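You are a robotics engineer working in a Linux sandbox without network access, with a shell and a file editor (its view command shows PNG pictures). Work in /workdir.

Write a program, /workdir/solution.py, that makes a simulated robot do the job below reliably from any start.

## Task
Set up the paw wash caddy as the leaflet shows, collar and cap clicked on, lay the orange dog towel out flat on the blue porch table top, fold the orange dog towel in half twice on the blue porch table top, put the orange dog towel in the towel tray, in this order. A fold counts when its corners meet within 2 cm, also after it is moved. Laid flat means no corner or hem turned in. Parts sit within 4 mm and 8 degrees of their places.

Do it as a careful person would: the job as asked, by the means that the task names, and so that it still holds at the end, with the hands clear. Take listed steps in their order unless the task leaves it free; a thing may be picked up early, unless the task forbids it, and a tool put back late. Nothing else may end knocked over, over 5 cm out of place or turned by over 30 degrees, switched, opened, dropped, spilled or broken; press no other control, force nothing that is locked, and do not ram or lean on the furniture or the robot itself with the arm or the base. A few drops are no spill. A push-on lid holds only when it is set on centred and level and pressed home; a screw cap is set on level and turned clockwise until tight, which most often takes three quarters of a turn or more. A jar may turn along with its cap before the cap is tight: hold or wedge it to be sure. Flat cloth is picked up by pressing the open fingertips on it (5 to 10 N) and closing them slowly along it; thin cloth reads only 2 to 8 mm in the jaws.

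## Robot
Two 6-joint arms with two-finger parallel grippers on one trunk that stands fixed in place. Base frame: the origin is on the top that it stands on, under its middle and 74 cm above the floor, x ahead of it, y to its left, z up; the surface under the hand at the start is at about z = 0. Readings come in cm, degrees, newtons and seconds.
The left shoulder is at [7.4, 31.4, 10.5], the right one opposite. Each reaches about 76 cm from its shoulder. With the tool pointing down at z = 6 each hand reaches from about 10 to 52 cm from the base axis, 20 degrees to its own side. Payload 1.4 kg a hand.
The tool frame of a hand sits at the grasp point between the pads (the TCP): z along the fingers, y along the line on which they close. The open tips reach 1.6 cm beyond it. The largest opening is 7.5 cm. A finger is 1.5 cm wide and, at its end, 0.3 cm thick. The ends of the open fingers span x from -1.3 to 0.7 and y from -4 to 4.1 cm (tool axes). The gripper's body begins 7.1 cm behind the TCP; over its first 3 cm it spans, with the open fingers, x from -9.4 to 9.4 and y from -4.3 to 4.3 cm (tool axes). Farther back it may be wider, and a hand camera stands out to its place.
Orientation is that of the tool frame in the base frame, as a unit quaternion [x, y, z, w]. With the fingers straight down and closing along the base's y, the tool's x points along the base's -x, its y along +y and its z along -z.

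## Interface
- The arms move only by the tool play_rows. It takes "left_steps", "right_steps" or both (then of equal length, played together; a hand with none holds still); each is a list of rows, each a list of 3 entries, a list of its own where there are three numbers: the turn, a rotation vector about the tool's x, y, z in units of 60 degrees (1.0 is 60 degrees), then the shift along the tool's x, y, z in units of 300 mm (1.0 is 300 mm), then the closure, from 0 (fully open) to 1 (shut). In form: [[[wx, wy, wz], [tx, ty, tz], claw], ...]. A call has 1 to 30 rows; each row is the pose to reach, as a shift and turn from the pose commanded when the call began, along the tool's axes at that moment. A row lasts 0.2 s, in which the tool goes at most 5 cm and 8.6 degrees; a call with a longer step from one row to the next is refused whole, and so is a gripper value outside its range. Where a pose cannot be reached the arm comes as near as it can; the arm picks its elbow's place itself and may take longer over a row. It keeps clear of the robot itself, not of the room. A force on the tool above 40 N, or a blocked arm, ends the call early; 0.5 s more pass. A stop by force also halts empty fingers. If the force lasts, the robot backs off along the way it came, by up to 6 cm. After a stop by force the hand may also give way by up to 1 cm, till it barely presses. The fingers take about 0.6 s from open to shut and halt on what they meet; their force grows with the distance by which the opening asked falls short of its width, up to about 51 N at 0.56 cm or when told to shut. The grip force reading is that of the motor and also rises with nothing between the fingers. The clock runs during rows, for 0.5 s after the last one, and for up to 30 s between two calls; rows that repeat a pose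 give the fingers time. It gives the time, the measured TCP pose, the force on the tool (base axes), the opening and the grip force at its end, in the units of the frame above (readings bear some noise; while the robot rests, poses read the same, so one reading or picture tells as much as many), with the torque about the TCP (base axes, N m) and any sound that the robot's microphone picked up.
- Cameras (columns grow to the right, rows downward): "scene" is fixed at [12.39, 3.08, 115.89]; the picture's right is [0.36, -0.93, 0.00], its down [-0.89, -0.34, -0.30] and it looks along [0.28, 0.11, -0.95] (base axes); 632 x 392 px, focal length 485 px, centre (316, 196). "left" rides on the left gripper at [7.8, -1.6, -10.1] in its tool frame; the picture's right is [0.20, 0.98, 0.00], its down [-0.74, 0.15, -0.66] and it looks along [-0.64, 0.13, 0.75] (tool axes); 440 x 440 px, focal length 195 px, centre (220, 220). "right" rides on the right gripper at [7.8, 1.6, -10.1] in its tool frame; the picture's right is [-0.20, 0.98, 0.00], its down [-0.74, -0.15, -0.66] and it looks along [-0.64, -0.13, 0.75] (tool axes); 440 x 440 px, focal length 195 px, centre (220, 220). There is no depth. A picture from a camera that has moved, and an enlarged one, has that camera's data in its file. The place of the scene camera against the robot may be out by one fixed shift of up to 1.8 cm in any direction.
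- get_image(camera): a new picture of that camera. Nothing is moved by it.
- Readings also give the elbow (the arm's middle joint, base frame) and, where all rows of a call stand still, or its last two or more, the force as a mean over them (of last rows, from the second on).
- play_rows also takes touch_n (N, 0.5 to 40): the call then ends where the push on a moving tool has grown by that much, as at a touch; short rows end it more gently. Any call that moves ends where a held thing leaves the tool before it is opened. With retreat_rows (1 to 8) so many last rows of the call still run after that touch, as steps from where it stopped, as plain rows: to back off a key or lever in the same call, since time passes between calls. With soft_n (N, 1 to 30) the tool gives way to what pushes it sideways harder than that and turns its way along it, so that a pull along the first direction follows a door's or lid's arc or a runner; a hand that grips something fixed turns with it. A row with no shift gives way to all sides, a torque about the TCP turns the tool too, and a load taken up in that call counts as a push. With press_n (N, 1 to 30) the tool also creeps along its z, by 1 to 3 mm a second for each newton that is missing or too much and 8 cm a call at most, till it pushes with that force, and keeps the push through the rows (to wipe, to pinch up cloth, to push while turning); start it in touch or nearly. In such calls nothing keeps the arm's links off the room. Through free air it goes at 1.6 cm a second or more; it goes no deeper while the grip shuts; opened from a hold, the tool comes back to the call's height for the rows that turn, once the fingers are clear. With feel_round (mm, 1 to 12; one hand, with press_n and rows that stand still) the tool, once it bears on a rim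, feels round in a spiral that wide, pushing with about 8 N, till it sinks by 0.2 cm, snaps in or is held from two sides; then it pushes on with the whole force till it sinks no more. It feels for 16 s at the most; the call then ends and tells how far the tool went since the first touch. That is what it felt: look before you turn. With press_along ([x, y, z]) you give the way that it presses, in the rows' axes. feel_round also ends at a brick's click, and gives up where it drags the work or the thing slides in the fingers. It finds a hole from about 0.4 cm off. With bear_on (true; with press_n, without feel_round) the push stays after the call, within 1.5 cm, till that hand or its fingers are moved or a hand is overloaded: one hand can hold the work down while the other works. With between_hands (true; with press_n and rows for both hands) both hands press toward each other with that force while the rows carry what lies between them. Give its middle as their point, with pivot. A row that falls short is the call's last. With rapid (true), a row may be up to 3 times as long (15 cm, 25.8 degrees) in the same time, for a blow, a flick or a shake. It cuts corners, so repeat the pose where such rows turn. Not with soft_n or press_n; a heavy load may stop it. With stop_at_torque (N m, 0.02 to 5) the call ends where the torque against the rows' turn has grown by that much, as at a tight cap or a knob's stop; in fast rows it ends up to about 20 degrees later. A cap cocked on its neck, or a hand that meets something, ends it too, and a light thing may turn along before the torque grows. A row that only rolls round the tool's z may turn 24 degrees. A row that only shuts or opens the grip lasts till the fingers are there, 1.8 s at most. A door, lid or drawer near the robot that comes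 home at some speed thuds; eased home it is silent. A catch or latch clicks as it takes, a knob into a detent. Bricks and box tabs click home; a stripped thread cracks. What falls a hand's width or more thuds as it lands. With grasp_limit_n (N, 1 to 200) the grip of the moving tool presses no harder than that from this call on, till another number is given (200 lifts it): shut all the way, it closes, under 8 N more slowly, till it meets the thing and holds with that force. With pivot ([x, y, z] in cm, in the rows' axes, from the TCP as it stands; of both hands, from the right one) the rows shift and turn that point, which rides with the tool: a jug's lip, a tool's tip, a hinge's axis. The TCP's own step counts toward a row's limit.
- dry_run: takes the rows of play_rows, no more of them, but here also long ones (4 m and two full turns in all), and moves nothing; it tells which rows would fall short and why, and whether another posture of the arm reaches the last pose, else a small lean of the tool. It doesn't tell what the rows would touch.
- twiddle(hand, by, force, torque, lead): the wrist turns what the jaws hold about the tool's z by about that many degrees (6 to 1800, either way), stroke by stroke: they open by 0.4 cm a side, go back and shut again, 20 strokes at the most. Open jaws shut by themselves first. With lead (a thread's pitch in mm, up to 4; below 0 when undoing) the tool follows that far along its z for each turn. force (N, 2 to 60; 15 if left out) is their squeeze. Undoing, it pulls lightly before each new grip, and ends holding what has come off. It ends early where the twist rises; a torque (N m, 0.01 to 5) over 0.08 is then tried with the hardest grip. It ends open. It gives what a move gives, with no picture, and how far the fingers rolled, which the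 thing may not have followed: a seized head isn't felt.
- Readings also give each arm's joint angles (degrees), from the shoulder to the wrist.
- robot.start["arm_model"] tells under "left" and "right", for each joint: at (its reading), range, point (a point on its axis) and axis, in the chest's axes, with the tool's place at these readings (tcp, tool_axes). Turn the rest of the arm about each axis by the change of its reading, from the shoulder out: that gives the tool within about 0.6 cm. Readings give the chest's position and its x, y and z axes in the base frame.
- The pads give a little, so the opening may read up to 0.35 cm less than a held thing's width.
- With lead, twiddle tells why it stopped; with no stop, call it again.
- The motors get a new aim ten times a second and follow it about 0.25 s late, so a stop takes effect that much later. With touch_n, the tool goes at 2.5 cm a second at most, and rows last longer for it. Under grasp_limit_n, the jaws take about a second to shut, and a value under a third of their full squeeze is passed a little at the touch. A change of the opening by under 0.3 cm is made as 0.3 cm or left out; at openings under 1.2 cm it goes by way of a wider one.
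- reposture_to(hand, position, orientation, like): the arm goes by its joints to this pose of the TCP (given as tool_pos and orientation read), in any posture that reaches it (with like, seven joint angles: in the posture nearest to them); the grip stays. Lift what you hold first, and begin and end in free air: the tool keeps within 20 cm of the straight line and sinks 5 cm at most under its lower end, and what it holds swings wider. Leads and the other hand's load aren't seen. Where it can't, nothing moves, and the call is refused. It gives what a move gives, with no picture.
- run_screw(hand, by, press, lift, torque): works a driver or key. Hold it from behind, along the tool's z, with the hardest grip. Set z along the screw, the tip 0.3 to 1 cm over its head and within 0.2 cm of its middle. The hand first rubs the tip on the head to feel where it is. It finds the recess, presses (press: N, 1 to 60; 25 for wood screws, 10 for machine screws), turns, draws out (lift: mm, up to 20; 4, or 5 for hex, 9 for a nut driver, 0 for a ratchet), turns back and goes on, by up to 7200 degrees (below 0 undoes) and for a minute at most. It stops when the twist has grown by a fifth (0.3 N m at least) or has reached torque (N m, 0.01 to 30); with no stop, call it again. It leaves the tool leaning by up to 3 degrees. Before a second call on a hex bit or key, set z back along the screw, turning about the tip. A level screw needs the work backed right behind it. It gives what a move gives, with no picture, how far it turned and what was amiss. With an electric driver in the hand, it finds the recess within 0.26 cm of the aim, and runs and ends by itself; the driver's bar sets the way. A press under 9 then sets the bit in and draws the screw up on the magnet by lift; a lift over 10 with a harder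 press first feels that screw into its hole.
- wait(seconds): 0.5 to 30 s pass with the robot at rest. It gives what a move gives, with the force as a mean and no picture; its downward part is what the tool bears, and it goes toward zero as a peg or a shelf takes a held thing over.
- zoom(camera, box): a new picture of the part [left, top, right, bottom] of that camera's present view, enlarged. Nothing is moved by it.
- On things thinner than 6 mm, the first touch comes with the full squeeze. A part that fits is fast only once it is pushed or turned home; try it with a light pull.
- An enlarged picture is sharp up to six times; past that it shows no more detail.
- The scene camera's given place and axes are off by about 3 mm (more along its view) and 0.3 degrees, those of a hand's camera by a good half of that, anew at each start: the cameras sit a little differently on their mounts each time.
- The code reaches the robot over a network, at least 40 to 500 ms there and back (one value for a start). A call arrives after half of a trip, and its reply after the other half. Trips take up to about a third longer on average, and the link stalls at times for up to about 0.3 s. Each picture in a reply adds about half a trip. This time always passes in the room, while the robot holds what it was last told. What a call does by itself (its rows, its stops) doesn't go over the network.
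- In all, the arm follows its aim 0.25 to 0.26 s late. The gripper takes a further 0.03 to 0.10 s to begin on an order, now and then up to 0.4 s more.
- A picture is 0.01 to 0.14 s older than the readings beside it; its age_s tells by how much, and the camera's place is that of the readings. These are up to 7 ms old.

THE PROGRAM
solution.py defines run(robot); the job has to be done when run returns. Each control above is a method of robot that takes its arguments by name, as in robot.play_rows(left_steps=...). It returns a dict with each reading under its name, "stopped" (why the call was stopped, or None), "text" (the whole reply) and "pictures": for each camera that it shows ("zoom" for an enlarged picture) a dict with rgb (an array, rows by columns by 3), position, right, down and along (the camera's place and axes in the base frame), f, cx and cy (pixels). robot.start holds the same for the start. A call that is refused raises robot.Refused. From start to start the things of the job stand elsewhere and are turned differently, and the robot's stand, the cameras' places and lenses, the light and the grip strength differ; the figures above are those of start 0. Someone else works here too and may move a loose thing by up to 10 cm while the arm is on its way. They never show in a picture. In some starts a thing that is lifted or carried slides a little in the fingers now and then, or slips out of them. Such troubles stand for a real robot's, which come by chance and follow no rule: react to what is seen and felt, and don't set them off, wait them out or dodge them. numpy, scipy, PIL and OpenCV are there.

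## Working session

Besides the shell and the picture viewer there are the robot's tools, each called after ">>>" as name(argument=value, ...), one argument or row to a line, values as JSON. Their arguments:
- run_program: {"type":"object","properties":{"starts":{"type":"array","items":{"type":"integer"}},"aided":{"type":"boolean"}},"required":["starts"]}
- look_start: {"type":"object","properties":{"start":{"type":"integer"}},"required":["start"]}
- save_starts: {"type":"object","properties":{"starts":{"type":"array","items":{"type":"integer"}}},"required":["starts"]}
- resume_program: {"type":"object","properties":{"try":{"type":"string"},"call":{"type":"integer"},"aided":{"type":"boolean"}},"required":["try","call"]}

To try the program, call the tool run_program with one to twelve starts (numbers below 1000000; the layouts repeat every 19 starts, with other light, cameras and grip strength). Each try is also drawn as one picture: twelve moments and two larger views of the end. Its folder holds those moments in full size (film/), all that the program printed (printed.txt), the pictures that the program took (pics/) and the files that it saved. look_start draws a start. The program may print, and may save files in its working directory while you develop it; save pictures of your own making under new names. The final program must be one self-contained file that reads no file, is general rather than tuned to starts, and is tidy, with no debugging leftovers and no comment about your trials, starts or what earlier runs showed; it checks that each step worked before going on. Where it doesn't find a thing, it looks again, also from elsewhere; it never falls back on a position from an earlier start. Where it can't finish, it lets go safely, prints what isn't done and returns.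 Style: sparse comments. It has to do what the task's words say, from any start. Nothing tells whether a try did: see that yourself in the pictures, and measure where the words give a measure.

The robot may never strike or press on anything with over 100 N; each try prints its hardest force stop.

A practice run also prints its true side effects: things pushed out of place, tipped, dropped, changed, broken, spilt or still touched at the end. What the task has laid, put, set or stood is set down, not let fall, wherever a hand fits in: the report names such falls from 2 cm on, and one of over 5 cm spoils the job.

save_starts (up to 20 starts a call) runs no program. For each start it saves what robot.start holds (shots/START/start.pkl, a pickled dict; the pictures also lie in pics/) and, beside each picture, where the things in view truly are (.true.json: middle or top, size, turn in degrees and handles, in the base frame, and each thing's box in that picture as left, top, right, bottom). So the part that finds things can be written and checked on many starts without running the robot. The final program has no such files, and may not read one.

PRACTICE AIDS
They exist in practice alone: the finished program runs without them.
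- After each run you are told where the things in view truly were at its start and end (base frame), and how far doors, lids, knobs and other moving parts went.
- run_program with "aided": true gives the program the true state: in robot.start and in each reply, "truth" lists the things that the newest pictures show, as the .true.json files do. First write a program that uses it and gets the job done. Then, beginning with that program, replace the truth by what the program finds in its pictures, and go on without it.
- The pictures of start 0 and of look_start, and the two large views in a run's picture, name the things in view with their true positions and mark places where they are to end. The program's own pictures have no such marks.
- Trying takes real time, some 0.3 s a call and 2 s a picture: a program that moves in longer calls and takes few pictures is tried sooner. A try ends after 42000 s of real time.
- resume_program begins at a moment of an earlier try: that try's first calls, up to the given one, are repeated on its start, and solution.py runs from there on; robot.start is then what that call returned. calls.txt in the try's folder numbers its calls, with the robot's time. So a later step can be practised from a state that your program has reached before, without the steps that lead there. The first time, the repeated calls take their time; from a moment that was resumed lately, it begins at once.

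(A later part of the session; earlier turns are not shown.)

```bash
cd /workdir && cat src/m_job.py && cat src/g_towel.py
```

```text
# The sine of the least angle from which a camera has the table in plain view.
STEEP = 0.6


class Worker(Body):
    """Looking and getting about among the things on the table."""

    def __init__(self, robot):
        super().__init__(robot)
        self.cameras = {name: View.of(pic) for name, pic in robot.start['pictures'].items()}
        self.survey = Survey(self, self.cameras['scene'].T)
        self.posts = {'unknown': PARTS_BLANKET, 'towel': (42, -10, 24, 7.5), 'mast': (0, 0, 6, 150)}
        self.tables = {}
        self.load = {arm: NOTHING for arm in self.arms}
        self.filled = []
        self.marks = {'caddy': Caddy(self.filled), 'tray': Tray()}
        self.index = {}

    def place(self, name):
        return flat_pose(self.survey.places[self.index[name]])

    @property
    def caddy(self):
        return self.place('caddy')

    def look(self, arm=None, at=None, pad=0.0):
        """A picture of a hand's camera or the scene camera, enlarged on the points `at` if given."""
        name = 'scene' if arm is None else arm.side
        T = self.survey.scene() if arm is None else arm.camera()
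        whole = self.cameras[name].at(T)
        if at is not None:
            at = np.atleast_2d(at)
            uv = whole.project(at)
            size = np.array(whole.rgb.shape[1::-1])
            rim = 3 + pad * whole.f / np.linalg.norm(at - whole.eye, axis=1).min()
            lo, hi = np.clip(uv.min(0) - rim, 0, size), np.clip(uv.max(0) + rim, 0, size)
            half = size * np.clip(((hi - lo) / size).max(), 1 / 6, 1) / 2
            if half[0] < 0.45 * size[0]:
                mid = np.clip((lo + hi) / 2, half, size - half)
                box = np.rint(np.r_[mid - half, mid + half]).astype(int).tolist()
                return View.of(self.call('zoom', camera=name, box=box)['pictures']['zoom']).at(T)
        return View.of(self.call('get_image', camera=name)['pictures'][name]).at(T)

    def hand(self, arm, q=None, opening=None, loaded=True):
        centres, radii = hand_balls(arm, arm.opening if opening is None else opening)
        if loaded:
            centres, radii = join((centres, radii), self.load[arm])
        return apply(arm.pose(q), centres), radii

    def robot_balls(self):
        return join(*[part for arm in self.arms for part in (self.hand(arm), arm.links())])

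    def blockers(self):
        return self.robot_balls()

    def evidence(self, arm=None, at=None, pad=0.0):
        name = 'scene' if arm is None else arm.side
        balls = join(*[b for a in self.arms for b in (self.hand(a, loaded=a is not arm), a.links())])
        if name not in self.tables:
            self.tables[name] = table_tone(self.look(arm), balls)
        return Evidence(self.look(arm, at, pad), self.tables[name], balls)

    def clear(self, arm, path, opening=None, ignore=()):
        """The least distance of the hand and its load from the things about and from its own shoulder."""
        centres, radii = join(hand_balls(arm, arm.opening if opening is None else opening), self.load[arm])
        posts = np.vstack([post for name, post in self.posts.items() if name not in ignore]
                          + [(*arm.base[:2], 0, 15)])
        least = 20.0
        for q in path:
            posts[-1, 2] = np.interp(q[2], [124, 131], [6.5, 9])
            c = apply(arm.pose(q), centres)
            near = posts[np.hypot(*(posts[:, :2] - c[:, :2].mean(0)).T) < posts[:, 2] + 22]
            if len(near):
                out = np.hypot(c[:, None, 0] - near[:, 0], c[:, None, 1] - near[:, 1]) - near[:, 2]
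                up = c[:, None, 2] - near[:, 3]
                d = np.hypot(np.maximum(out, 0), np.maximum(up, 0)) + np.minimum(np.maximum(out, up), 0)
                least = min(least, (d.min(1) - radii).min())
        return least

    def ground_room(self, arm, q):
        centres, radii = self.hand(arm, q, loaded=False)
        return (centres[:, 2] - radii).min()

    def upward(self, arm, q, height):
        """Joint angles over the same spot at this height, leaning out as far as that needs."""
        T = arm.pose(q)
        axis = np.cross(toward(arm.bearing(T[:3, 3])), UP)
        for lean in range(0, 70, 4):
            high = arm.ik(frame([T[0, 3], T[1, 3], max(height, T[2, 3])], turn(axis * np.radians(lean)) @ T[:3, :3]), q)
            if high is not None:
                return high
        return q

    def leaning(self, arm, p, R):
        """The pose with the tips at p that leans out from the turn R no more than its reach needs."""
        axis = np.cross(toward(arm.bearing(p)), UP)
        for lean in range(0, 100, 2):
            T = tip_pose(p, about(axis, lean) @ R)
            if arm.ik(T, margin=6) is not None:
                return T
        raise Failed(f'the {arm.side} hand cannot reach {np.round(p)}')

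    def travel(self, arm, goal, claw=None, speed=4.0, ignore=()):
        """Goes to these joint angles, over the things on the table."""
        if goal is None:
            raise Failed(f'a place is out of reach of the {arm.side} hand')
        if not arm.synced:
            self.sync(arm)
        need = min(2.0, self.clear(arm, [arm.q], None, ignore) - 0.2, self.clear(arm, [goal], None, ignore) - 0.2)
        floor = min(3.0, *[self.hand(arm, q)[0][:, 2].min() - 0.3 for q in (arm.q, goal)])
        best = (-99, None)
        for height in (None, 12, 15, 18, 21, 24, 28):
            stops = [goal] if height is None else [self.upward(arm, arm.q, height), self.upward(arm, goal, height), goal]
            path = self.split(arm, stops, 2.5)
            low = min(self.hand(arm, q)[0][:, 2].min() for q in path)
            room = min(self.clear(arm, path, None, ignore), need + low - floor)
            best = max(best, (room, stops), key=lambda b: b[0])
            if room >= need:
                break
        dbg('travel', arm.side, arm.pose(goal)[:3, 3], 'height', height, 'room', round(best[0], 1), round(need, 1))  #DBG
        stops = best[1]
        stops[-1] = self.lead(arm, stops)[-1]
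        rows = self.split(arm, stops, speed)
        reply = self.play({arm: rows}, None if claw is None else {arm: claw})
        if reply['stopped']:
            if 'left the tool' not in reply['stopped']:
                reached = np.argmin(np.abs(rows - arm.q).max(1))
                self.play({arm: self.split(arm, rows[:max(1, reached - 1)][::-1][:8], speed)})
            raise Failed(f"the {arm.side} hand was stopped on its way: {reply['stopped']}")

    def park(self, arms, region):
        """Folds the arms back to where they hide the least of these points from the scene camera."""
        view = self.cameras['scene'].at(self.survey.scene())
        for arm in arms:
            options = []
            for swing in (0, 25, 50, 75, 100):
                for radius in (17, 24):
                    q = arm.ik(hand_pose(arm.base + radius * toward(arm.out * swing) + 22 * UP, arm.out * swing, 32))
                    if q is not None:
                        hides = hidden(view, region, join(self.hand(arm, q), arm.links(q))).mean()
                        options.append((hides + 1e-4 * np.abs(q - arm.q).max(), q))
            self.travel(arm, min(options, key=lambda o: o[0])[1])

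    def look_down_on(self, arm, p):
        way = toward(arm.bearing(p))
        over = arm.base + np.clip((p - arm.base) @ way - 3, 20, 46) * way + (21 if len(self.load[arm][1]) else 15) * UP
        self.travel(arm, arm.ik(self.leaning(arm, over, hand_pose(p, heading(way), 0)[:3, :3])))

    def in_plain_view(self, points):
        """Tells if the scene camera sees most of these points, and well from above."""
        view = self.cameras['scene'].at(self.survey.scene())
        return np.mean(view.inside(view.project(points)) & ~hidden(view, points, self.robot_balls())
                       & (unit(view.eye - points)[:, 2] > STEEP)) > 0.6

    def overlook(self, arm, points):
        """The camera for these points: None for the scene camera, or else this arm, moved over them."""
        if self.in_plain_view(points):
            return None
        self.look_down_on(arm, points.mean(0))
        return arm

    def viewpoint(self, arm, spot, targets, yaw, pitch, roll=0, share=0.9):
        """Joint angles near the given hand pose from which the camera sees the targets past the fingers."""
        whole = self.cameras[arm.side]
        tries = sorted((abs(a) + 1.5 * abs(b), a, b) for a in range(-60, 61, 10) for b in range(-24, 41, 8))
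        for _, a, b in tries:
            T = hand_pose(spot, yaw + a, pitch + b, roll)
            view = whole.at(T @ arm.lens())
            seen = view.inside(view.project(targets), 25) & ((targets - view.eye) @ view.T[:3, 2] > 3)
            if seen.mean() < share:
                continue
            q = arm.ik(T, margin=5)
            if q is not None and self.clear(arm, [q]) > 2.5 and (seen & ~hidden(view, targets, self.hand(arm, q))).mean() >= share:
                return q
        return None

    def outline(self, name):
        half = self.marks[name].half
        return apply(self.place(name), sides(half, 0.5, CADDY_TOP)[0][::3])

    def sight_mark(self, name, arm, reach=0.0, turns=(0,)):
        """Fits a landmark in a new picture and adds it to the survey. Tells if it showed."""
        mark, C, here = self.marks[name], self.place(name), self.survey.places[self.index[name]]
        view = self.look(arm, self.outline(name), reach + 1)
        if reach:
            C = flat_pose(search_mark(view, mark, here, reach, here[2] + np.array(turns), mark.half[0] / 30)[0])
        C, H, matched = fit_mark(view, mark, C, self.blockers())
        D = inv(self.place(name)) @ C  #DBG
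        dbg('sight', name, arm and arm.side, D[:3, 3], np.degrees(turn_of(D[:3, :3])), round(matched, 2))  #DBG
        dbg_part('mark', view, [(mark, C)])  #DBG
        if matched < 0.6:
            return False
        self.survey.add(self.index[name], arm, None if arm is None else arm.q, view, C, H)
        self.survey.solve()
        return True

    def find_mark(self, name, arm, around):
        """Finds a landmark with the scene camera, moving this arm aside if need be, or else with the arm's own."""
        for eye, swing in ((None, None), (None, 100), (arm, 0), (arm, -25), (arm, 25)):
            if swing is not None:
                self.travel(arm, arm.ik(hand_pose(arm.base + 24 * toward(arm.out * swing) + 22 * UP, arm.out * swing, 28)), 0)
            place, score = search_mark(self.look(eye), self.marks[name], around, 22 if eye else 30, np.arange(-180, 180, 5), 0.5)
            dbg('find', name, place, round(score, 2))  #DBG
            self.index[name] = len(self.survey.places)
            self.survey.places.append(place)
            if score > 0.35 and self.sight_mark(name, eye, 1.5, (-3, 0, 3)):
                return
            self.survey.places.pop()
        raise Failed(f'the {name} was not found')

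    def moved(self, name):
        """Tells if a landmark shows in a new place, and notes that place."""
        old, mark = self.index[name], self.marks[name]
        eye = self.overlook(self.left if name == 'caddy' else self.right, self.outline(name))
        here, view = self.survey.places[old], self.look(eye, self.outline(name), 12)
        matched = fit_mark(view, mark, self.place(name), self.blockers())[2]
        dbg('moved?', name, eye and eye.side, round(matched, 2))  #DBG
        if matched > 0.55:
            return False
        if name == 'caddy' and len(self.filled) > 3:
            mark = Caddy(HOLES)
        place, score = search_mark(view, mark, here, 12, here[2] + np.arange(-36, 37, 4), mark.half[0] / 20)
        dbg('moved?', name, place - here, round(score, 2))  #DBG
        if score < 0.4 or np.abs((place - here) / [1.0, 1.0, 5]).max() < 1:
            return False
        self.index[name] = len(self.survey.places)
        self.survey.places.append(place)
        if self.sight_mark(name, eye, 0.5):
            return True
        self.index[name] = old
        self.survey.places.pop()
        return False

    def calibrate(self, arm, name, spots, share=0.9, least=4):
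        """Looks at a landmark from many postures. spots: bearing, radius, height, pitch and roll of the hand."""
        sightings = self.survey.sightings
        for attempt in range(3):
            first = len(sightings)
            for bearing, radius, height, pitch, roll in spots:
                bearing += (0, 5, -5)[attempt]
                spot = arm.base + radius * toward(bearing) + height * UP
                targets = self.outline(name)
                yaw = bearing + 0.5 * wrap(heading(targets.mean(0) - spot + 12 * toward(bearing)) - bearing)
                q = self.viewpoint(arm, spot, targets, yaw, pitch, roll, share)
                if q is not None:
                    self.travel(arm, q)
                    known = sum(s[0] is arm for s in sightings)
                    self.sight_mark(name, arm, 7 if known < 2 else 3, np.arange(-8, 9, 2) if known < 3 else (0,))
            self.park([arm], self.outline(name))
            last = len(sightings)
            if self.moved(name):
                del sightings[first:last]
                self.survey.solve(3)
            elif sum(s[0] is arm for s in sightings) >= least:
                self.survey.solve(3)
                return
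        raise Failed(f'the {arm.side} hand camera did not see the {name} often enough')

    def ready_left(self):
        for arm in self.arms:
            arm.aim = self.upward(arm, arm.q, arm.read[2, 3] + 1.5)
            self.sync(arm)
        self.park(self.arms, PARTS_AREA)
        self.find_mark('caddy', self.left, (45, 28))
        self.calibrate(self.left, 'caddy', LEFT_SPOTS, least=6)

    def ready_right(self):
        self.park(self.arms, grid((22, 58), (-48, 20), 6, 2.0))
        self.find_mark('tray', self.right, (42, -30))
        self.fence_tray()
        self.calibrate(self.right, 'tray', RIGHT_SPOTS, 0.65)
        self.calibrate(self.right, 'caddy', FAR_SPOTS, 0.7)

    def fence_tray(self):
        rim = apply(self.place('tray'), sides(np.subtract(Tray.half, 0.6), 0.3, 0)[0])
        self.posts['tray'] = np.c_[rim[:, :2], [(0.9, CADDY_TOP)] * len(rim)]


PARTS_BLANKET = [(45, 15, 26, 10.5), (45, 50, 26, 10.5)]
PARTS_AREA = grid((22, 58), (0, 62), 6, 2.0)
LEFT_SPOTS = [(0, 36, 18, 22, 0), (8, 40, 20, 28, 25), (-10, 43, 16, 22, -30), (-35, 36, 16, 12, 0),
              (-45, 25, 16, 8, -35), (0, 21, 17, 10, 30), (5, 28, 24, 35, -20), (45, 24, 16, 8, 0),
              (35, 34, 17, 15, 35), (20, 42, 17, 22, -15), (-20, 42, 20, 30, 10)]
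RIGHT_SPOTS = [(0, 22, 19, 12, -20), (0, 32, 22, 22, 15), (5, 42, 22, 30, -10), (-20, 42, 18, 25, 30),
               (-35, 27, 17, 8, 0), (22, 46, 17, 28, -25), (35, 36, 16, 12, 0), (45, 25, 16, 8, 30),
               (20, 30, 27, 35, -30), (25, 38, 12, 10, 20)]
FAR_SPOTS = [(55, 48, 18, 30, 0), (45, 53, 16, 35, -25), (60, 38, 17, 15, 25)]
LONG, SHORT, LAYER = 41.4, 27.3, 0.6


def square_to(v):
    """The level direction a quarter turn to the left of v."""
    return np.cross(UP, v)


class Sheet:
    """The towel's outline from above, pieced together from views."""
    CELL = 0.15

    def __init__(self, xs, ys):
        self.X = np.stack(np.meshgrid(np.arange(*xs, self.CELL), np.arange(*ys, self.CELL), 0.0), -1)[:, :, 0]
        self.red = np.zeros(self.X.shape[:2], bool)
        self.steps, self.slope = np.zeros((2, *self.red.shape), np.float32)

    def add(self, e, layers=1):
        """Fills in the cells that this view is the first to show, or shows from more nearly above."""
        uv = np.array([e.view.project(self.X + z * UP) for z in (0.1, LAYER * layers - 0.1)])
        slope = unit(e.view.eye - self.X)[..., 2]
        new = (sample(e.free, uv).min(0) > 0.99) & ((self.X - e.view.eye) @ e.view.T[:3, 2] > 2) & (slope > 1.25 * self.slope)
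        self.red[new] = (sample(e.maps['red'], uv).min(0) > 0.5)[new]
        shade = np.log(sample(np.float32(e.view.rgb), uv[1]) + 6).mean(2)
        self.steps[new] = ndimage.gaussian_gradient_magnitude(shade, 2)[new] / self.CELL
        self.slope[new] = slope[new]
        mask = cv2.morphologyEx(self.red.astype(np.uint8), cv2.MORPH_CLOSE, np.ones((5, 5)))
        mask &= cv2.dilate(cv2.erode(mask, np.ones((9, 9))), np.ones((19, 19)))
        contours = cv2.findContours(mask, cv2.RETR_EXTERNAL, cv2.CHAIN_APPROX_NONE)[0]
        rim = max(contours, key=cv2.contourArea, default=np.zeros((1, 1, 2), np.int32))
        mask = cv2.drawContours(0 * mask, [rim], -1, 1, -1)
        self.area = mask.sum() * self.CELL ** 2
        self.middle = self.X[mask > 0].mean(0)
        self.depth = cv2.distanceTransform(mask, cv2.DIST_L2, 5) * self.CELL
        cells = rim[::-1, 0, 1], rim[::-1, 0, 0]
        self.rim = self.X[cells]
        self.sure, self.plain = (ndimage.binary_erosion(self.slope > least, iterations=3)[cells] for least in (0, STEEP))
        return self

    def at(self, cells, P):
        return sample(cells, (P - self.X[0, 0])[..., :2] / self.CELL)

    def depth_at(self, P):
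        return self.at(self.depth, P)

    def roughness(self, tip):
        """How strongly the edges of other layers show near a corner."""
        P = tip + grid((-5, 5), (-5, 5), 0.25)
        return np.percentile(np.r_[0, self.at(self.steps, P)[self.depth_at(P) > 0.9]], 95)

    def along_rim(self, ahead):
        s = np.r_[0, np.cumsum(np.linalg.norm(self.rim - np.roll(self.rim, -1, 0), axis=1))]
        return np.stack([np.interp(s[:-1] + ahead, s[:-1], c, period=s[-1] + 1e-6) for c in self.rim.T], 1)

    def tips(self):
        """The outline's outward corners: (point, angle, whether its sides are in plain view)."""
        a, b = (unit(self.along_rim(s) - self.rim) for s in (3.0, -3.0))
        angle = np.degrees(np.arctan2(np.cross(a, b)[:, 2], (a * b).sum(1))) % 360
        sharpest = angle == ndimage.minimum_filter1d(angle, 35, mode='wrap')
        plain = ndimage.minimum_filter1d(self.sure, 15, mode='wrap')
        found = []
        for k in np.flatnonzero(sharpest & (angle < 140)):
            if all(np.linalg.norm(self.rim[k] - p) > 2 for p, _, _ in found):
                found.append((self.rim[k], angle[k], plain[k]))
        return found

    def hem(self, start, way, near, far, slack):
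        """Fits a straight piece of the outline near the line from `start` along `way`: a point and a direction."""
        P = self.rim[self.sure] - start
        s, off = P @ way, P @ square_to(way)
        tangent = unit(self.along_rim(0.6) - self.along_rim(-0.6))[self.sure]
        on = (s > near) & (s < far) & (np.abs(off) < slack) & (np.abs(tangent @ way) > 0.85)
        if on.sum() * self.CELL < 1.0:
            return None
        s, off = s[on], off[on]
        line = vec(np.median(off), 0)
        for spread in (0.5, 0.25, 0.15):
            w = 1 / (1 + ((off - line[0] - line[1] * s) / spread) ** 2)
            A = np.c_[np.ones(len(s)), s]
            line = np.linalg.solve(A.T @ (A * w[:, None]) + np.diag([0, 8.0]), A.T @ (w * off))
        return start + line[0] * square_to(way), unit(way + line[1] * square_to(way))

    def corner(self, guess, a, b, slack=1.8, part=(0.6, 6.0)):
        """Where the two hems meet that run from about `guess` along a and b, or None."""
        for slack in (slack, 0.7):
            hems = [self.hem(guess, way, *part, slack) for way in (a, b)]
            if hems[0] is None or hems[1] is None:
                return None
            (p, a), (q, b) = hems
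            guess = p + a * np.cross(q - p, b)[2] / np.cross(a, b)[2]
        return guess

    def box(self):
        """The least rectangle round the outline: its corners (near left, far left, far right, near right)."""
        P = cv2.boxPoints(cv2.minAreaRect(self.rim[:, :2].astype(np.float32)))
        P = np.c_[P, np.zeros(4)][np.argsort(-np.arctan2(*(P - P.mean(0)).T[::-1]))]
        ahead = [unit(P[(k + 1) % 4] - P[k])[0] for k in range(4)]
        return np.roll(P, -np.argmax(ahead), 0)

    def corners(self, part=(0.6, 6.0)):
        """The box's corners, each set where its own two hems meet, or None if one of them is missing."""
        P = self.box()
        C = [self.corner(P[k], unit(P[k - 1] - P[k]), unit(P[k - 3] - P[k]), 2.5, part) for k in range(4)]
        return None if any(c is None for c in C) else np.array(C)

    def is_flat(self):
        """Tells if the outline is that of the whole towel, with no corner or hem turned in."""
        C = self.corners()
        if C is None:
            return False
        lengths = np.sort(np.linalg.norm(C - np.roll(C, 1, 0), axis=1)) - [SHORT, SHORT, LONG, LONG]
        blunt, bent = (9 if P is None else np.linalg.norm(self.rim - P[:, None], axis=2).min(1).max() for P in (C, self.corners((4, 11))))
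        dent = np.sort(np.min([(self.rim - C[k]) @ square_to(unit(C[k - 1] - C[k])) for k in range(4)], 0))[-80]
        dbg('flat?', C[:, :2].round(1).tolist(), lengths, round(blunt, 2), round(bent, 2), round(dent, 2), round(self.area / LONG / SHORT, 3))  #DBG
        return ((lengths > [-1.6, -1.1, -2.6, -0.9]).all() and lengths.max() < 2 and blunt < 0.8 and bent < 1.45 and dent < 1.3
                and self.area > 0.96 * LONG * SHORT)

    def ledge(self):
        """How far within the outline the hems of upper layers lie."""
        return np.sort(np.r_[np.zeros(30), self.depth[self.steps > 0.35]])[-30]

    def is_folded(self, long, short):
        """Tells if the outline is a rectangle of about this size, its long sides from left to right."""
        C = self.corners()
        if C is None:
            return False
        more = np.linalg.norm(C - np.roll(C, 1, 0), axis=1) - [long, short, long, short]
        dbg('folded?', C[:, :2].round(1).tolist(), more, round(self.area / long / short, 3), 'ledge', round(self.ledge(), 1))  #DBG
        return more.min() > -2.5 and (more < [2.2, 1.6, 2.2, 1.6]).all() and self.area > 0.88 * long * short

    def pairs(self):
        """Pairs of corners to lift the towel by, rated: far apart is good, the ends of a hem that lies on top are best."""
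        tips = [(p, np.interp(angle, [20, 40, 70, 80, 102, 112, 135], [0.5, 0.75, 0.85, 1, 1, 0.7, 0.2]) * (1 if plain else 0.7)
                 * np.interp(self.roughness(p), [0.2, 0.6], [1, 0.8])) for p, angle, plain in self.tips()]
        edges = np.float32(ndimage.maximum_filter((self.depth > 0) & ((self.depth < 0.3) | (self.steps > 0.22)), 9))
        t = np.linspace(0.1, 0.9, 24)
        bends = np.array(list(itertools.product(*[(-3, -1.5, 0, 1.5, 3)] * 2, (-6, 0, 6)))) @ [1 - t, t, t * (1 - t)]
        heaped = np.interp(self.area / LONG / SHORT, [0.4, 0.55], [1, 0.4])
        out = []
        for (p, a), (q, b) in itertools.combinations(tips, 2):
            far = np.linalg.norm(p - q)
            if far > 14:
                seam = self.at(edges, p + t[:, None] * (q - p) + bends[..., None] * square_to(unit(q - p))).mean(1).max()
                hem = np.interp(far, [20, 26, 30, 37, 42.5, 44.5], [0, 0.4, 0.45, 1, 1, 0]) * ramp(seam, 0.65, 0.95) * a * b
                out.append((heaped * far / 10 + (a + b) / 2 + 3 * hem, p, q))
        return out

    def pinch_spot(self, tip, way, span, edge):
        """The point nearest to a corner for one fingertip such that the other, `span` along `way`, is on cloth too."""
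        P = tip + grid((-8, 8), (-8, 8), 0.25)
        P = P[(self.depth_at(P + span * way) > 0.9) & (self.depth_at(P) > 1.5) & (self.depth_at(P + span / 2 * way) > 1.3)
              & (P[:, 0] + min(0, span * way[0]) > edge)]
        return P[np.linalg.norm(P + span / 2 * way - tip, axis=1).argmin()] if len(P) else None
```

```bash
cd /workdir && cat src/f_find.py && cat src/dbg.py && cat lab/restow.py lab/p1.py lab/fold.py
```

```text
# Hue (degrees), its spread, least saturation and the range of brightness, all against the table top.
COLOURS = {'teal': (176, 16, 0.42, -2.4, 0.2), 'lime': (253, 14, 0.5, -2.0, 0.5), 'pink': (18, 14, 0.42, -1.9, 0.3),
           'amber': (300, 13, 0.42, -1.4, 0.4), 'wood': (312, 12, 0.38, -2.4, -0.3), 'wax': (293, 18, 0.18, -0.7, 0.7),
           'towel': (331, 10, 0.6, -2.8, 0.2)}
TABLE_TINT = vec(-0.17, 0.14)


def tints(rgb, blur=0.7):
    L = np.log(blurred(rgb, blur) + 4)
    return np.dstack([L[..., 0] - L[..., 1], L[..., 2] - L[..., 1], L.mean(2)])


def table_tone(view, blockers):
    """The tints of the bare table top in this view."""
    X = np.array([(x, y, 0) for x in range(24, 58) for y in range(-22, 68)], float)
    uv = view.project(X)
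    t = sample(tints(view.rgb), uv[view.inside(uv) & ~hidden(view, X, blockers)])
    t = t[(np.abs(t[:, :2] - TABLE_TINT).max(1) < 0.3) & (t[:, 2] > np.median(t[:, 2]) - 0.15)]
    if len(t) < 20:
        raise Failed('the table top is not in view')
    return np.median(t[t[:, 1] - t[:, 0] >= np.percentile(t[:, 1] - t[:, 0], 30)], 0)


def ramp(v, lo, hi):
    return np.clip((v - lo) / (hi - lo), 0, 1)


def colour_maps(rgb, table, names=None):
    """How well each pixel fits each colour, from 0 to 1."""
    t = tints(rgb) - np.float32(np.r_[table[:2] - TABLE_TINT, table[2]])
    a, b, light = t[..., 0], t[..., 1], t[..., 2]
    hue, strength = np.degrees(np.arctan2(b, a)), np.hypot(a, b)
    maps = {name: np.exp(-(wrap(hue - h) / (1.3 * spread)) ** 4) * ramp(strength, 0.6 * least, least)
            * ramp(light, lo - 0.3, lo) * ramp(light, hi + 0.3, hi)
            for name, (h, spread, least, lo, hi) in COLOURS.items() if names is None or name in names}
    if 'wood' in maps:
        maps['wood'] *= 1 - 0.8 * cv2.dilate(cv2.erode(maps['towel'], np.ones((3, 3))), np.ones((5, 5)))
    pale = ramp(np.hypot(a - 0.03, b + 0.04), 0.24, 0.14) * ramp(b - a, 0.2, 0.08)
    maps['white'] = pale * ramp(light, -1.3, -0.9)
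    maps['label'] = ramp(np.hypot(a - 0.1, b + 0.13), 0.35, 0.2) * ramp(light, -1.4, -1.0)
    if 'wax' in maps:
        maps['wax'] = np.maximum(maps['wax'], ramp(light, -0.1, 0.1) * ramp(b, 0.0, -0.05) * ramp(strength, 0.4, 0.3))
    maps['red'] = ramp(a, 0.18, 0.46) * ramp(b, 0.15, 0.0)
    maps['lit'] = ramp(light, -2.0, -1.6)
    maps['bristle'] = ramp(np.hypot(a - 0.05, b + 0.15), 0.35, 0.2) * ramp(light, -0.1, -0.4) * ramp(light, -2.2, -1.8)
    return {name: m.astype(np.float32) for name, m in maps.items()}


def silhouette(view, part, T, grow=0.0):
    """Convex outline of a part in the picture."""
    P = np.vstack([ring(r + grow, z + grow * np.sign(z - 1), 14)[0] for r, z in zip(part.r[:-1], part.z[:-1])])
    return cv2.convexHull(np.clip(view.project(apply(T, P)), -3000, 3000).astype(np.int32))


class Evidence:
    """The colours of a view, and which of its pixels are free of the robot and of what is known."""

    def __init__(self, view, table, blockers):
        self.view, self.maps = view, colour_maps(view.rgb, table)
        self.free = np.ones(view.rgb.shape[:2], np.float32)
        depth = (blockers[0] - view.eye) @ view.T[:3, 2]
        for uv, far, r in zip(view.project(blockers[0]), depth, blockers[1]):
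            if far > r + 0.5 and np.abs(uv).max() < 3000:
                cv2.circle(self.free, (int(uv[0]), int(uv[1])), int(view.f * r / far + 1), 0, -1)
        self.free[[0, -1]], self.free[:, [0, -1]] = 0, 0

    def explain(self, part, T):
        if (T[:3, 3] - self.view.eye) @ self.view.T[:3, 2] > 4:
            cv2.fillConvexPoly(self.free, silhouette(self.view, part, T, 0.25), 0)

    def rate(self, part, R, spots):
        """For the part, turned by R, at each of these spots: how well it fits, and how much of it shows."""
        view = self.view
        P, N, area, colours = part.skin
        W = spots[:, None] + P @ R.T
        way = unit(view.eye - W)
        uv = view.project(W)
        shown = area * np.clip((way * (N @ R.T)).sum(2) - 0.15, 0, 1) * ((W - view.eye) @ view.T[:3, 2] > 3)
        weight = shown * sample(self.free, uv)
        fits, counts = 0, 0
        for colour in set(colours):
            on = colours == colour
            m = np.maximum(self.maps[colour], 0.8 * self.maps[colours[0]]) if colour == 'label' else self.maps[colour]
            total = weight[:, on].sum(1) + 1e-9
            fits, counts = fits + (sample(m, uv[:, on]) * weight[:, on]).sum(1) / total ** 0.5, counts + total ** 0.5
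        # Just outside of it, its colours should end.
        axis, middle = R[:, 2], spots + R[:, 2] * part.height / 2
        sight = unit(view.eye - middle)
        across = unit(np.cross(sight, axis) + 1e-6)
        ahead = np.cross(across, sight)
        flat = np.cross(across, axis)
        halo = [middle + t * part.height * axis + s * (part.radius + 0.7) * across for t in (-0.35, 0, 0.35) for s in (1, -1)]
        halo += [middle + s * (part.height / 2 * axis + 0.7 * ahead + k * flat * part.radius_at(part.height / 2 * (1 + 0.95 * s)))
                 + d * 0.6 * part.radius * across for s in (1, -1) for d in (-1, 0, 1)
                 for k in [np.sign((sight * axis).sum(1))[:, None] * (1 - 0.2 * abs(d))]]
        uv = view.project(np.stack(halo, 1))
        own = np.max([self.maps[c] for c in set(colours) - {'label', 'bristle'}], 0)
        spill = sample(own * self.free, uv).mean(1)
        return fits / counts - 0.9 * spill, weight.sum(1) / (shown.sum(1) + 1e-9)


def rate_all(evidence, part, R, spots):
    """Scores of the part at these spots over all the views, and how much was seen of it."""
    rated = np.array([e.rate(part, R, spots) for e in evidence])
    seen = rated[:, 1] ** 2
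    return (rated[:, 0] * seen).sum(0) / (seen.sum(0) + 0.15), seen.sum(0)


def grid(xs, ys, step, z=0.0):
    X, Y = np.meshgrid(np.arange(xs[0], xs[1] + 1e-6, step), np.arange(ys[0], ys[1] + 1e-6, step))
    return np.stack([X.ravel(), Y.ravel(), np.full(X.size, z)], 1)


def search_standing(evidence, part, spots):
    """Where among these spots the part stands, and the score of that."""
    likely = np.zeros(len(spots), bool)
    for e in evidence:
        own = np.max([e.maps[c] for c in set(part.skin[3]) - {'label', 'bristle'}], 0)
        likely |= sample(cv2.dilate(own * e.free, np.ones((5, 5))), e.view.project(spots + (part.height - 0.3) * UP + [0.8 * part.r[-2], 0, 0])) > 0.3
    if not likely.any():
        return spots[0], 0.0
    spot = spots[likely][rate_all(evidence, part, np.eye(3), spots[likely])[0].argmax()]
    near = spot + grid((-0.9, 0.9), (-0.9, 0.9), 0.15)
    score = rate_all(evidence, part, np.eye(3), near)[0]
    return near[score > score.max() - 0.04].mean(0), score.max()


def lying(middle, yaw, part):
    """The pose of a part on its side, its top toward the heading yaw."""
    R = turn([0, 0, np.radians(yaw)]) @ turn([0, np.pi / 2, 0])
    return frame(middle * [1, 1, 0] + part.radius * UP - part.height / 2 * R[:, 2], R)


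def search_lying(evidence, part, spots, yaws=range(0, 360, 15)):
    """The pose in which the part lies with its middle near one of these spots, and the score of that."""
    votes = 0
    for e in evidence:
        own = cv2.dilate(np.max([e.maps[c] for c in set(part.skin[3])], 0), np.ones((3, 3)))
        uv = e.view.project(spots + part.radius * UP)
        votes = votes + sample(e.free, uv) * (sample(own, uv) - 0.3)
    spots = spots[np.argsort(-votes)[:150]]
    for step in (0, 1):
        poses = [lying(np.zeros(3), yaw, part) for yaw in yaws]
        score = np.array([rate_all(evidence, part, T[:3, :3], spots + T[:3, 3])[0] for T in poses])
        k, n = np.unravel_index(score.argmax(), score.shape)
        spot, yaw = spots[n], yaws[k]
        spots, yaws = spot + grid((-0.8, 0.8), (-0.8, 0.8), 0.2), yaw + np.arange(-12, 13, 3)
    return lying(spot, yaw, part), score.max()


def carve(evidence, colour, xs, ys, top):
    """Posts (x, y, radius, height) wherever all views show this colour."""
    ground = grid(xs, ys, 1.5)
    height = np.zeros(len(ground))
    for z in np.arange(0.5, top, 1.0):
        seen = vetoes = 0
        for e in evidence:
            uv = e.view.project(ground + z * UP)
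            free = (sample(e.free, uv) > 0.9) & ((ground + z * UP - e.view.eye) @ e.view.T[:3, 2] > 3)
            shows = sample(cv2.morphologyEx(e.maps[colour], cv2.MORPH_CLOSE, np.ones((9, 9))), uv) > 0.3
            seen, vetoes = seen + (free & shows), vetoes + (free & ~shows)
        height[(seen > 0) & (vetoes == 0) & ((height > 0) | (z < 3))] = z + 0.5
    return np.c_[ground[:, :2], np.full(len(ground), 0.7), height][height > 0]
import pickle, os, json, time as _time
_LOG = open('log.txt', 'w')
_STATE = {'n': 0, 'truth': {}, 't0': _time.time(), 'time': 0}
np.set_printoptions(suppress=True, linewidth=200, precision=2)


def dbg(*a):
    print(f"[{_STATE['n']} t={_STATE['time']:.0f} r={_time.time()-_STATE['t0']:.0f}]", *a, file=_LOG, flush=True)


def dbg_call(body, name, args, reply):
    _STATE['n'] += 1
    _STATE['time'] = reply.get('time', _STATE['time'])
    for t in reply.get('truth', []) or []:
        _STATE['truth'][t['name']] = t
    _STATE['reply'] = reply
    if 'left_moment' in reply:
        _STATE.setdefault('trace', []).append((_STATE['n'], name, [(a.aim.copy(), a.q.copy(), a.force.copy(), np.array(reply[a.side + '_moment']), a.opening) for a in body.arms]))
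    known = ('stopped', 'text', 'time', 'truth', 'pictures', 'taken', 'chest position', 'chest axes')
    known += ('stops so far',)
    extra = {k: v for k, v in reply.items() if k not in known and not k.startswith(('left_', 'right_')) and 'joints allow' not in k and 'times; it has' not in k}
    if reply.get('stopped') or extra:
        dbg('   reply', name, reply.get('stopped'), extra)


def truth(name):
    for k, t in _STATE['truth'].items():
        if name in k:
            return t


def dbg_img(name, img):
    cv2.imwrite(f"d{_STATE['n']:04d}_{name}.jpg", np.ascontiguousarray(img[..., ::-1]), [cv2.IMWRITE_JPEG_QUALITY, 88])


def dbg_save(name, obj):
    pickle.dump(obj, open(f"d{_STATE['n']:04d}_{name}.pkl", 'wb'))


def _register():
    import sys, types
    m = types.ModuleType('<run_path>')
    m.__dict__.update({k: v for k, v in globals().items() if isinstance(v, type)})
    sys.modules['<run_path>'] = m


def dbg_keep(w, name):
    _register()
    robot, w.robot = w.robot, None
    pickle.dump((w, _STATE['n'], _STATE['truth']), open(f"ck_{name}_{_STATE['n']}.pkl", 'wb'))
    w.robot = robot


def dbg_resume(robot, path, cls=None):
    _register()
    w, _STATE['n'], _STATE['truth'] = pickle.load(open('/workdir/runs/' + path, 'rb'))
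    w.robot = robot
    if hasattr(w.survey, 'caddies'):
        w.survey.places = w.survey.__dict__.pop('caddies')
        w.marks, w.index = {'caddy': Caddy(w.filled), 'tray': Tray()}, {'caddy': len(w.survey.places) - 1}
    if cls:
        w.__class__ = cls
    return w


def dbg_part(name, view, items):
    im = np.ascontiguousarray(view.rgb).copy()
    for part, T in items:
        P = (part.edges if hasattr(part, 'edges') else part.outline)(apply(inv(T), view.eye))[0]
        for u in view.project(apply(T, P)):
            cv2.circle(im, (int(round(u[0] * 4)), int(round(u[1] * 4))), 3, (255, 255, 0), -1, cv2.LINE_AA, 2)
    dbg_img(name, im)


def tilt(T):
    return np.degrees(turn_of(T[:3, :3]))[:2] if abs(T[2, 2]) < 0 else np.degrees(np.arcsin(T[:2, 2]))


def dbg_off(w, name, T):
    t, c = truth({'balm': 'balm stick'}.get(name, name)), truth('caddy')
    if t is None or c is None:
        return None
    return apply(inv(w.caddy), apply(T, PARTS[name].height / 2 * UP)) - (np.array(t['centre']) - np.array(c['centre']) * [1, 1, 0])


def dbg_towel(w, name='', box=None):
    v = w.look(None, box if box is not None else grid((18, 60), (-26, 22), 6, 2.0), 0)
    dbg_img('towel_' + name, v.rgb)
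    t = truth('dog towel')
    if t:
        c = np.array(t['own_corners'])
        dbg('towel', name, c.tolist(), 'open', t['lies_open'], 'top', t['top_z'], 'sides', np.linalg.norm(c - np.roll(c, 1, 0), axis=1))
    return v


def dbg_corners():
    return np.array(truth('dog towel')['own_corners']) * [1, 1, 0] + [.35, .4, 0]


AREA = np.array([(x, y, 2.0) for x in range(22, 59, 6) for y in range(-26, 23, 6)])


def dbg_sheet(w, s, e):
    X = s.X[::2, ::2][int(26/.3):int(90/.3), int(3/.3):int(50/.3)]
    im = np.ascontiguousarray(sample(e.view.rgb, e.view.project(X + 0.3 * UP)))
    px = lambda p: tuple(((p - X[0, 0])[:2] / .3).round().astype(int).tolist())
    for p, k in zip(s.rim[::3], s.sure[::3]):
        if not k:
            cv2.circle(im, px(p), 1, (0, 0, 255), -1)
    for p, a, pl in s.tips():
        cv2.circle(im, px(p), 3, (0, 255, 0), 1)
    dbg_img('sheet', im.transpose(1, 0, 2)[::-1, ::-1])
    t = truth('dog towel')
    if t:
        dbg('towel', np.array(t['own_corners']).tolist(), 'open', t['lies_open'], 'top', t['top_z'])


def dbg_auto(robot, cls):
    import glob
    best = []
    for f in glob.glob('/workdir/runs/*/ck_*.pkl'):
        n = f[:-4].split('_')[-1]
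        try:
            times = dict(l.split()[:2] for l in open(os.path.dirname(f) + '/calls.txt') if l[0].isdigit())
            best.append((round(abs(float(times[n]) - robot.start['time']), 1), -os.path.getmtime(f), f))
        except Exception:
            pass
    d, _, f = min(best)
    w = dbg_resume(robot, f[len('/workdir/runs/'):], cls)
    _STATE['from'] = os.path.basename(f).split('_')[1]
    dbg('resumed', f[len('/workdir/runs/'):], d)
    return w


def dbg_state(w, name, pic=True):
    if pic:
        dbg_img('towel_' + name, w.look(None, grid((20, 54), (-46, 38), 6, 2.0) if name.startswith('tray') else grid((20, 46), (-24, 36), 6, 2.0), 0).rgb)
    t = truth('dog towel')
    if t:
        c = np.array(t['own_corners'])
        dbg('TOWEL', name, c.tolist(), 'top', t['top_z'])
        if name[:4] in ('half', 'quar', 'tray'):
            d = c[:, :2]
            dbg('   A-B', d[0] - d[1], 'D-C', d[3] - d[2], *(('B-C', d[1] - d[2], 'A-D', d[0] - d[3], 'max', np.linalg.norm(d[:, None] - d, axis=2).max().round(2)) if name[:4] != 'half' else ()))


def dbg_corner(view, sheet, seen, z, arm):
    im = np.ascontiguousarray(view.rgb).copy()
    for u in view.project(sheet.rim[sheet.sure][::2] + z * UP):
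        cv2.circle(im, (int(u[0]), int(u[1])), 1, (255, 255, 0), -1)
    if seen is not None:
        u = view.project(seen + z * UP)
        cv2.circle(im, (int(u[0]), int(u[1])), 6, (0, 255, 0), 1)
    dbg_img('corner_' + (arm.side if arm else 'scene'), im)


def dbg_stack(w, name):
    if truth('dog towel'):
        c, arm = dbg_corners().mean(0), w.right
        try:
            w.look_down_on(arm, c)
            v = w.look(arm, c + UP, 6)
            dbg_img('stack_' + name, v.rgb)
            dbg_save('stack_' + name, (v.rgb, v.T, v.f, v.c, np.array(truth('dog towel')['own_corners'])))
        except Failed as why:
            dbg('no stack view', why)
RISING = STROKES[4]
FLAT = [(0.7, 1), (0.0, 2), (-0.7, 3), (-1.4, 4), (-2.1, 6), (-2.8, 8), (-3.5, 10), (-4.2, 10), (-9, 10), (-9, 10)]
VARIANTS = [dict(stroke='FLAT', press=6, tt=10), dict(stroke='FLAT', press=6, tt=10), dict(stroke='FLAT', press=0, tt=17)]


class Lab(Folder):
    def unsweep(self, arm, way, force, floor, span, tilts):
        R = arm.pose()[:3, :3]
        jaw = R[:, 1] * np.sign(R[:, 1] @ way)
        p = self.tip(arm) - jaw * arm.opening / 2
        self.glide({arm: [tip_pose(self.tip(arm) * [1, 1, 0] + (floor + 1.1) * UP, R)]}, 0.7)
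        push = arm.strain(arm.q, self.tip(arm), -force * UP)
        self.play({arm: [arm.aim + t * push for t in (0.3, 0.6, 1)]})
        self.snap('pressed', [arm]); dbg_state(self, 'quarter_pressed', False); dbg('tip', self.tip(arm), arm.force)
        widths = np.linspace(0.8, span, 8)
        q = []
        for width, tilt in zip(widths, np.linspace(0, tilts, 8)):
            Q = about(square_to(-way), -tilt) @ R if False else about(square_to(way), tilt) @ R
            q.append(arm.ik(tip_pose(p + Q[:, 1] * np.sign(Q[:, 1] @ way) * width / 2, Q), arm.q, -3))
        self.play({arm: [arm.aim + x - q[0] for x in q + q[-1:]]}, {arm: 1 - widths / OPEN})
        self.snap('opened', [arm]); dbg_state(self, 'quarter_opened', False); dbg('tip', self.tip(arm), arm.force)
        self.play({arm: [arm.q + t * (arm.aim - arm.q) for t in (0.5, 0)]})
        self.lead_through({arm: [self.tip(arm) + d * way + z * UP for d, z in ((0.2, 1), (1.0, 3), (1, 8))]}, {arm: arm.pose()[:3, :3]}, 1.5)

    def restow(self, C, P):
        arm = self.right
        STROKES[4] = globals()[P['stroke']]
        u, v = self.axes(C)
        turns, holds = self.take_hem({arm: C[2]}, v, {arm: -u}, 4)
        (a, b), p, R = holds[arm], self.tip(arm) * [1, 1, 0], turns[arm]
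        trail, way = about(UP, TRAIL) @ v, about(UP, SCOOPS[4].slant) @ v
        goal = vec(38.5, 0, 0) + a * v - b * u
        self.lead_through({arm: [p + 5 * UP, p + 2 * trail + 13 * UP, p + 8 * trail + 25 * UP, goal + 18 * trail + 25 * UP]}, turns, 1.5)
        self.snap('hang', [arm]); dbg_state(self, 'hang', False); dbg('opening', arm.opening)
        self.lead_through({arm: [goal + d * trail + h * UP for d, h in INTO_TRAY[:-1] + [(0, 2.2)]]}, {arm: about(square_to(-way), P['tt']) @ R if P['press'] else about(square_to(way), P['tt']) @ R}, 1.2)
        dbg('opening', arm.opening)
        if P['press']:
            self.snap('down', [arm]); dbg_state(self, 'quarter_down', False)
            self.unsweep(arm, -way, P['press'], 0, P.get('span', 6.85), -P['tt'])
        else:
            self.drop_hem([arm], -way, 4)


def run(robot):
    w = dbg_auto(robot, Lab)
    try:
        sheet = w.see_towel(4)
        dbg_state(w, 'quarter')
        for P in VARIANTS:
            dbg('PARAMS', P)
            w.restow(sheet.corners(), P)
            w.snap('after', [w.right])
            sheet = w.see_towel(4)
            dbg_state(w, 'quarter')
    except Exception:
        import traceback; dbg('STOPPED', traceback.format_exc())
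LIMIT, SEED = 4600, 2


def draw(rng):
    global SHIFT, SKEW, BACK, OVER, TRAY_TILT
    U = lambda a, b: round(float(rng.uniform(a, b)), 2)
    P = dict(shl=U(0.6, 1.3), shr=U(0.3, 0.8), skl=U(-0.3, 0.5), skr=U(0.7, 1.3), f1=U(10, 14), d1=U(2.7, 3.0),
             d2=U(3.1, 3.6), in2=U(4.0, 5.2), back=U(24, 36), d4=U(5.2, 6.3), tt=U(5, 27), stow=True, close=int(rng.random() < 0.4))
    SHIFT, SKEW, BACK, OVER, TRAY_TILT = (P['shl'], P['shr']), (P['skl'], P['skr']), P['back'], (0.5, 0.9), P['tt']
    SCOOPS[1] = SCOOPS[1]._replace(depth=P['d1'], span=P['d1'] + 1.25, force=P['f1'])
    SCOOPS[2] = SCOOPS[2]._replace(depth=P['d2'], span=P['d2'] + 1.2, inset=P['in2'])
    SCOOPS[4] = SCOOPS[4]._replace(depth=P['d4'], span=P['d4'] + 1.15)
    return P
class TimeUp(BaseException):
    pass


def close_up(w, arm, p, name, side=None):
    try:
        if side is None:
            w.look_down_on(arm, p)
        else:
            for yaw in side + vec(0, -15, 15, -30):
                q = arm.ik(hand_pose(p - 9 * toward(yaw) + 7 * UP, yaw, 28))
                if q is not None:
                    break
            w.travel(arm, q, 0)
        v = w.look(arm, p + UP, 7)
        dbg_img('close_' + name, v.rgb)
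        dbg_save('close_' + name, (v.rgb, v.T, v.f, v.c, np.array(truth('dog towel')['own_corners']), w.tables.get(arm.side)))
    except Failed as why:
        dbg('no close-up', why)


def spread_of(pairs=None):
    c = np.array(truth('dog towel')['own_corners'])[:, :2]
    d = np.linalg.norm(c[:, None] - c, axis=2)
    return d.max() if pairs is None else np.sort(d, 1)[:, 1].max()


class Lab(Folder):
    def see_towel(self, layers=1, area=TOWEL_AREA):
        if layers == 1 and _time.time() - _STATE['t0'] > LIMIT:
            raise TimeUp
        return super().see_towel(layers, area)


def cycle(w, P):
    sheet = w.spread()
    dbg('PARAMS', P); dbg_state(w, 'flat'); dbg_keep(w, 'flat')
    aims = w.fold_across(sheet.corners())
    sheet = w.see_towel(2); dbg_state(w, 'half'); dbg_keep(w, 'half'); dbg('verdict', w.is_true(sheet, aims, 2, 0))
    dbg('AIMS', np.array(aims).round(2).tolist())
    if P.get('close', 1):
        for arm, p in zip(w.arms, aims):
            close_up(w, arm, p, 'half_' + arm.side)
        w.park(w.arms, TOWEL_AREA)
    if spread_of(2) > 3.3 or sheet.corners() is None:
        return
    aims = w.step(w.fold_along, sheet, 2)
    sheet = w.see_towel(4); dbg_state(w, 'quarter'); dbg_keep(w, 'quarter'); dbg('verdict', w.is_true(sheet, aims, 4, 0))
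    dbg('AIMS', np.array(aims).round(2).tolist())
    if P.get('close', 1):
        close_up(w, w.right, aims[0], 'quarter_top'); close_up(w, w.right, aims[0], 'quarter_side', 80)
    if spread_of() > 3.3 or sheet.corners() is None or not P['stow']:
        return
    w.step(w.stow, sheet, 4)
    dbg('verdict', w.is_stowed()); dbg_state(w, 'tray')
    close_up(w, w.right, dbg_corners().mean(0), 'tray_top')


def run(robot):
    w = Lab(robot)
    rng = np.random.default_rng(int(abs(np.sum(robot.start['pictures']['scene']['position'])) * 1000) + SEED)
    try:
        w.ready_left(); w.assemble(); w.ready_right(); dbg_keep(w, 'both'); w.choose_place()
        while True:
            P = draw(rng)
            try:
                cycle(w, P)
            except Failed as why:
                dbg('FAILED cycle', why)
    except TimeUp:
        dbg('time up')
    except Exception:
        import traceback; dbg('STOPPED', traceback.format_exc()); print('stopped')
    give_up(w)
```

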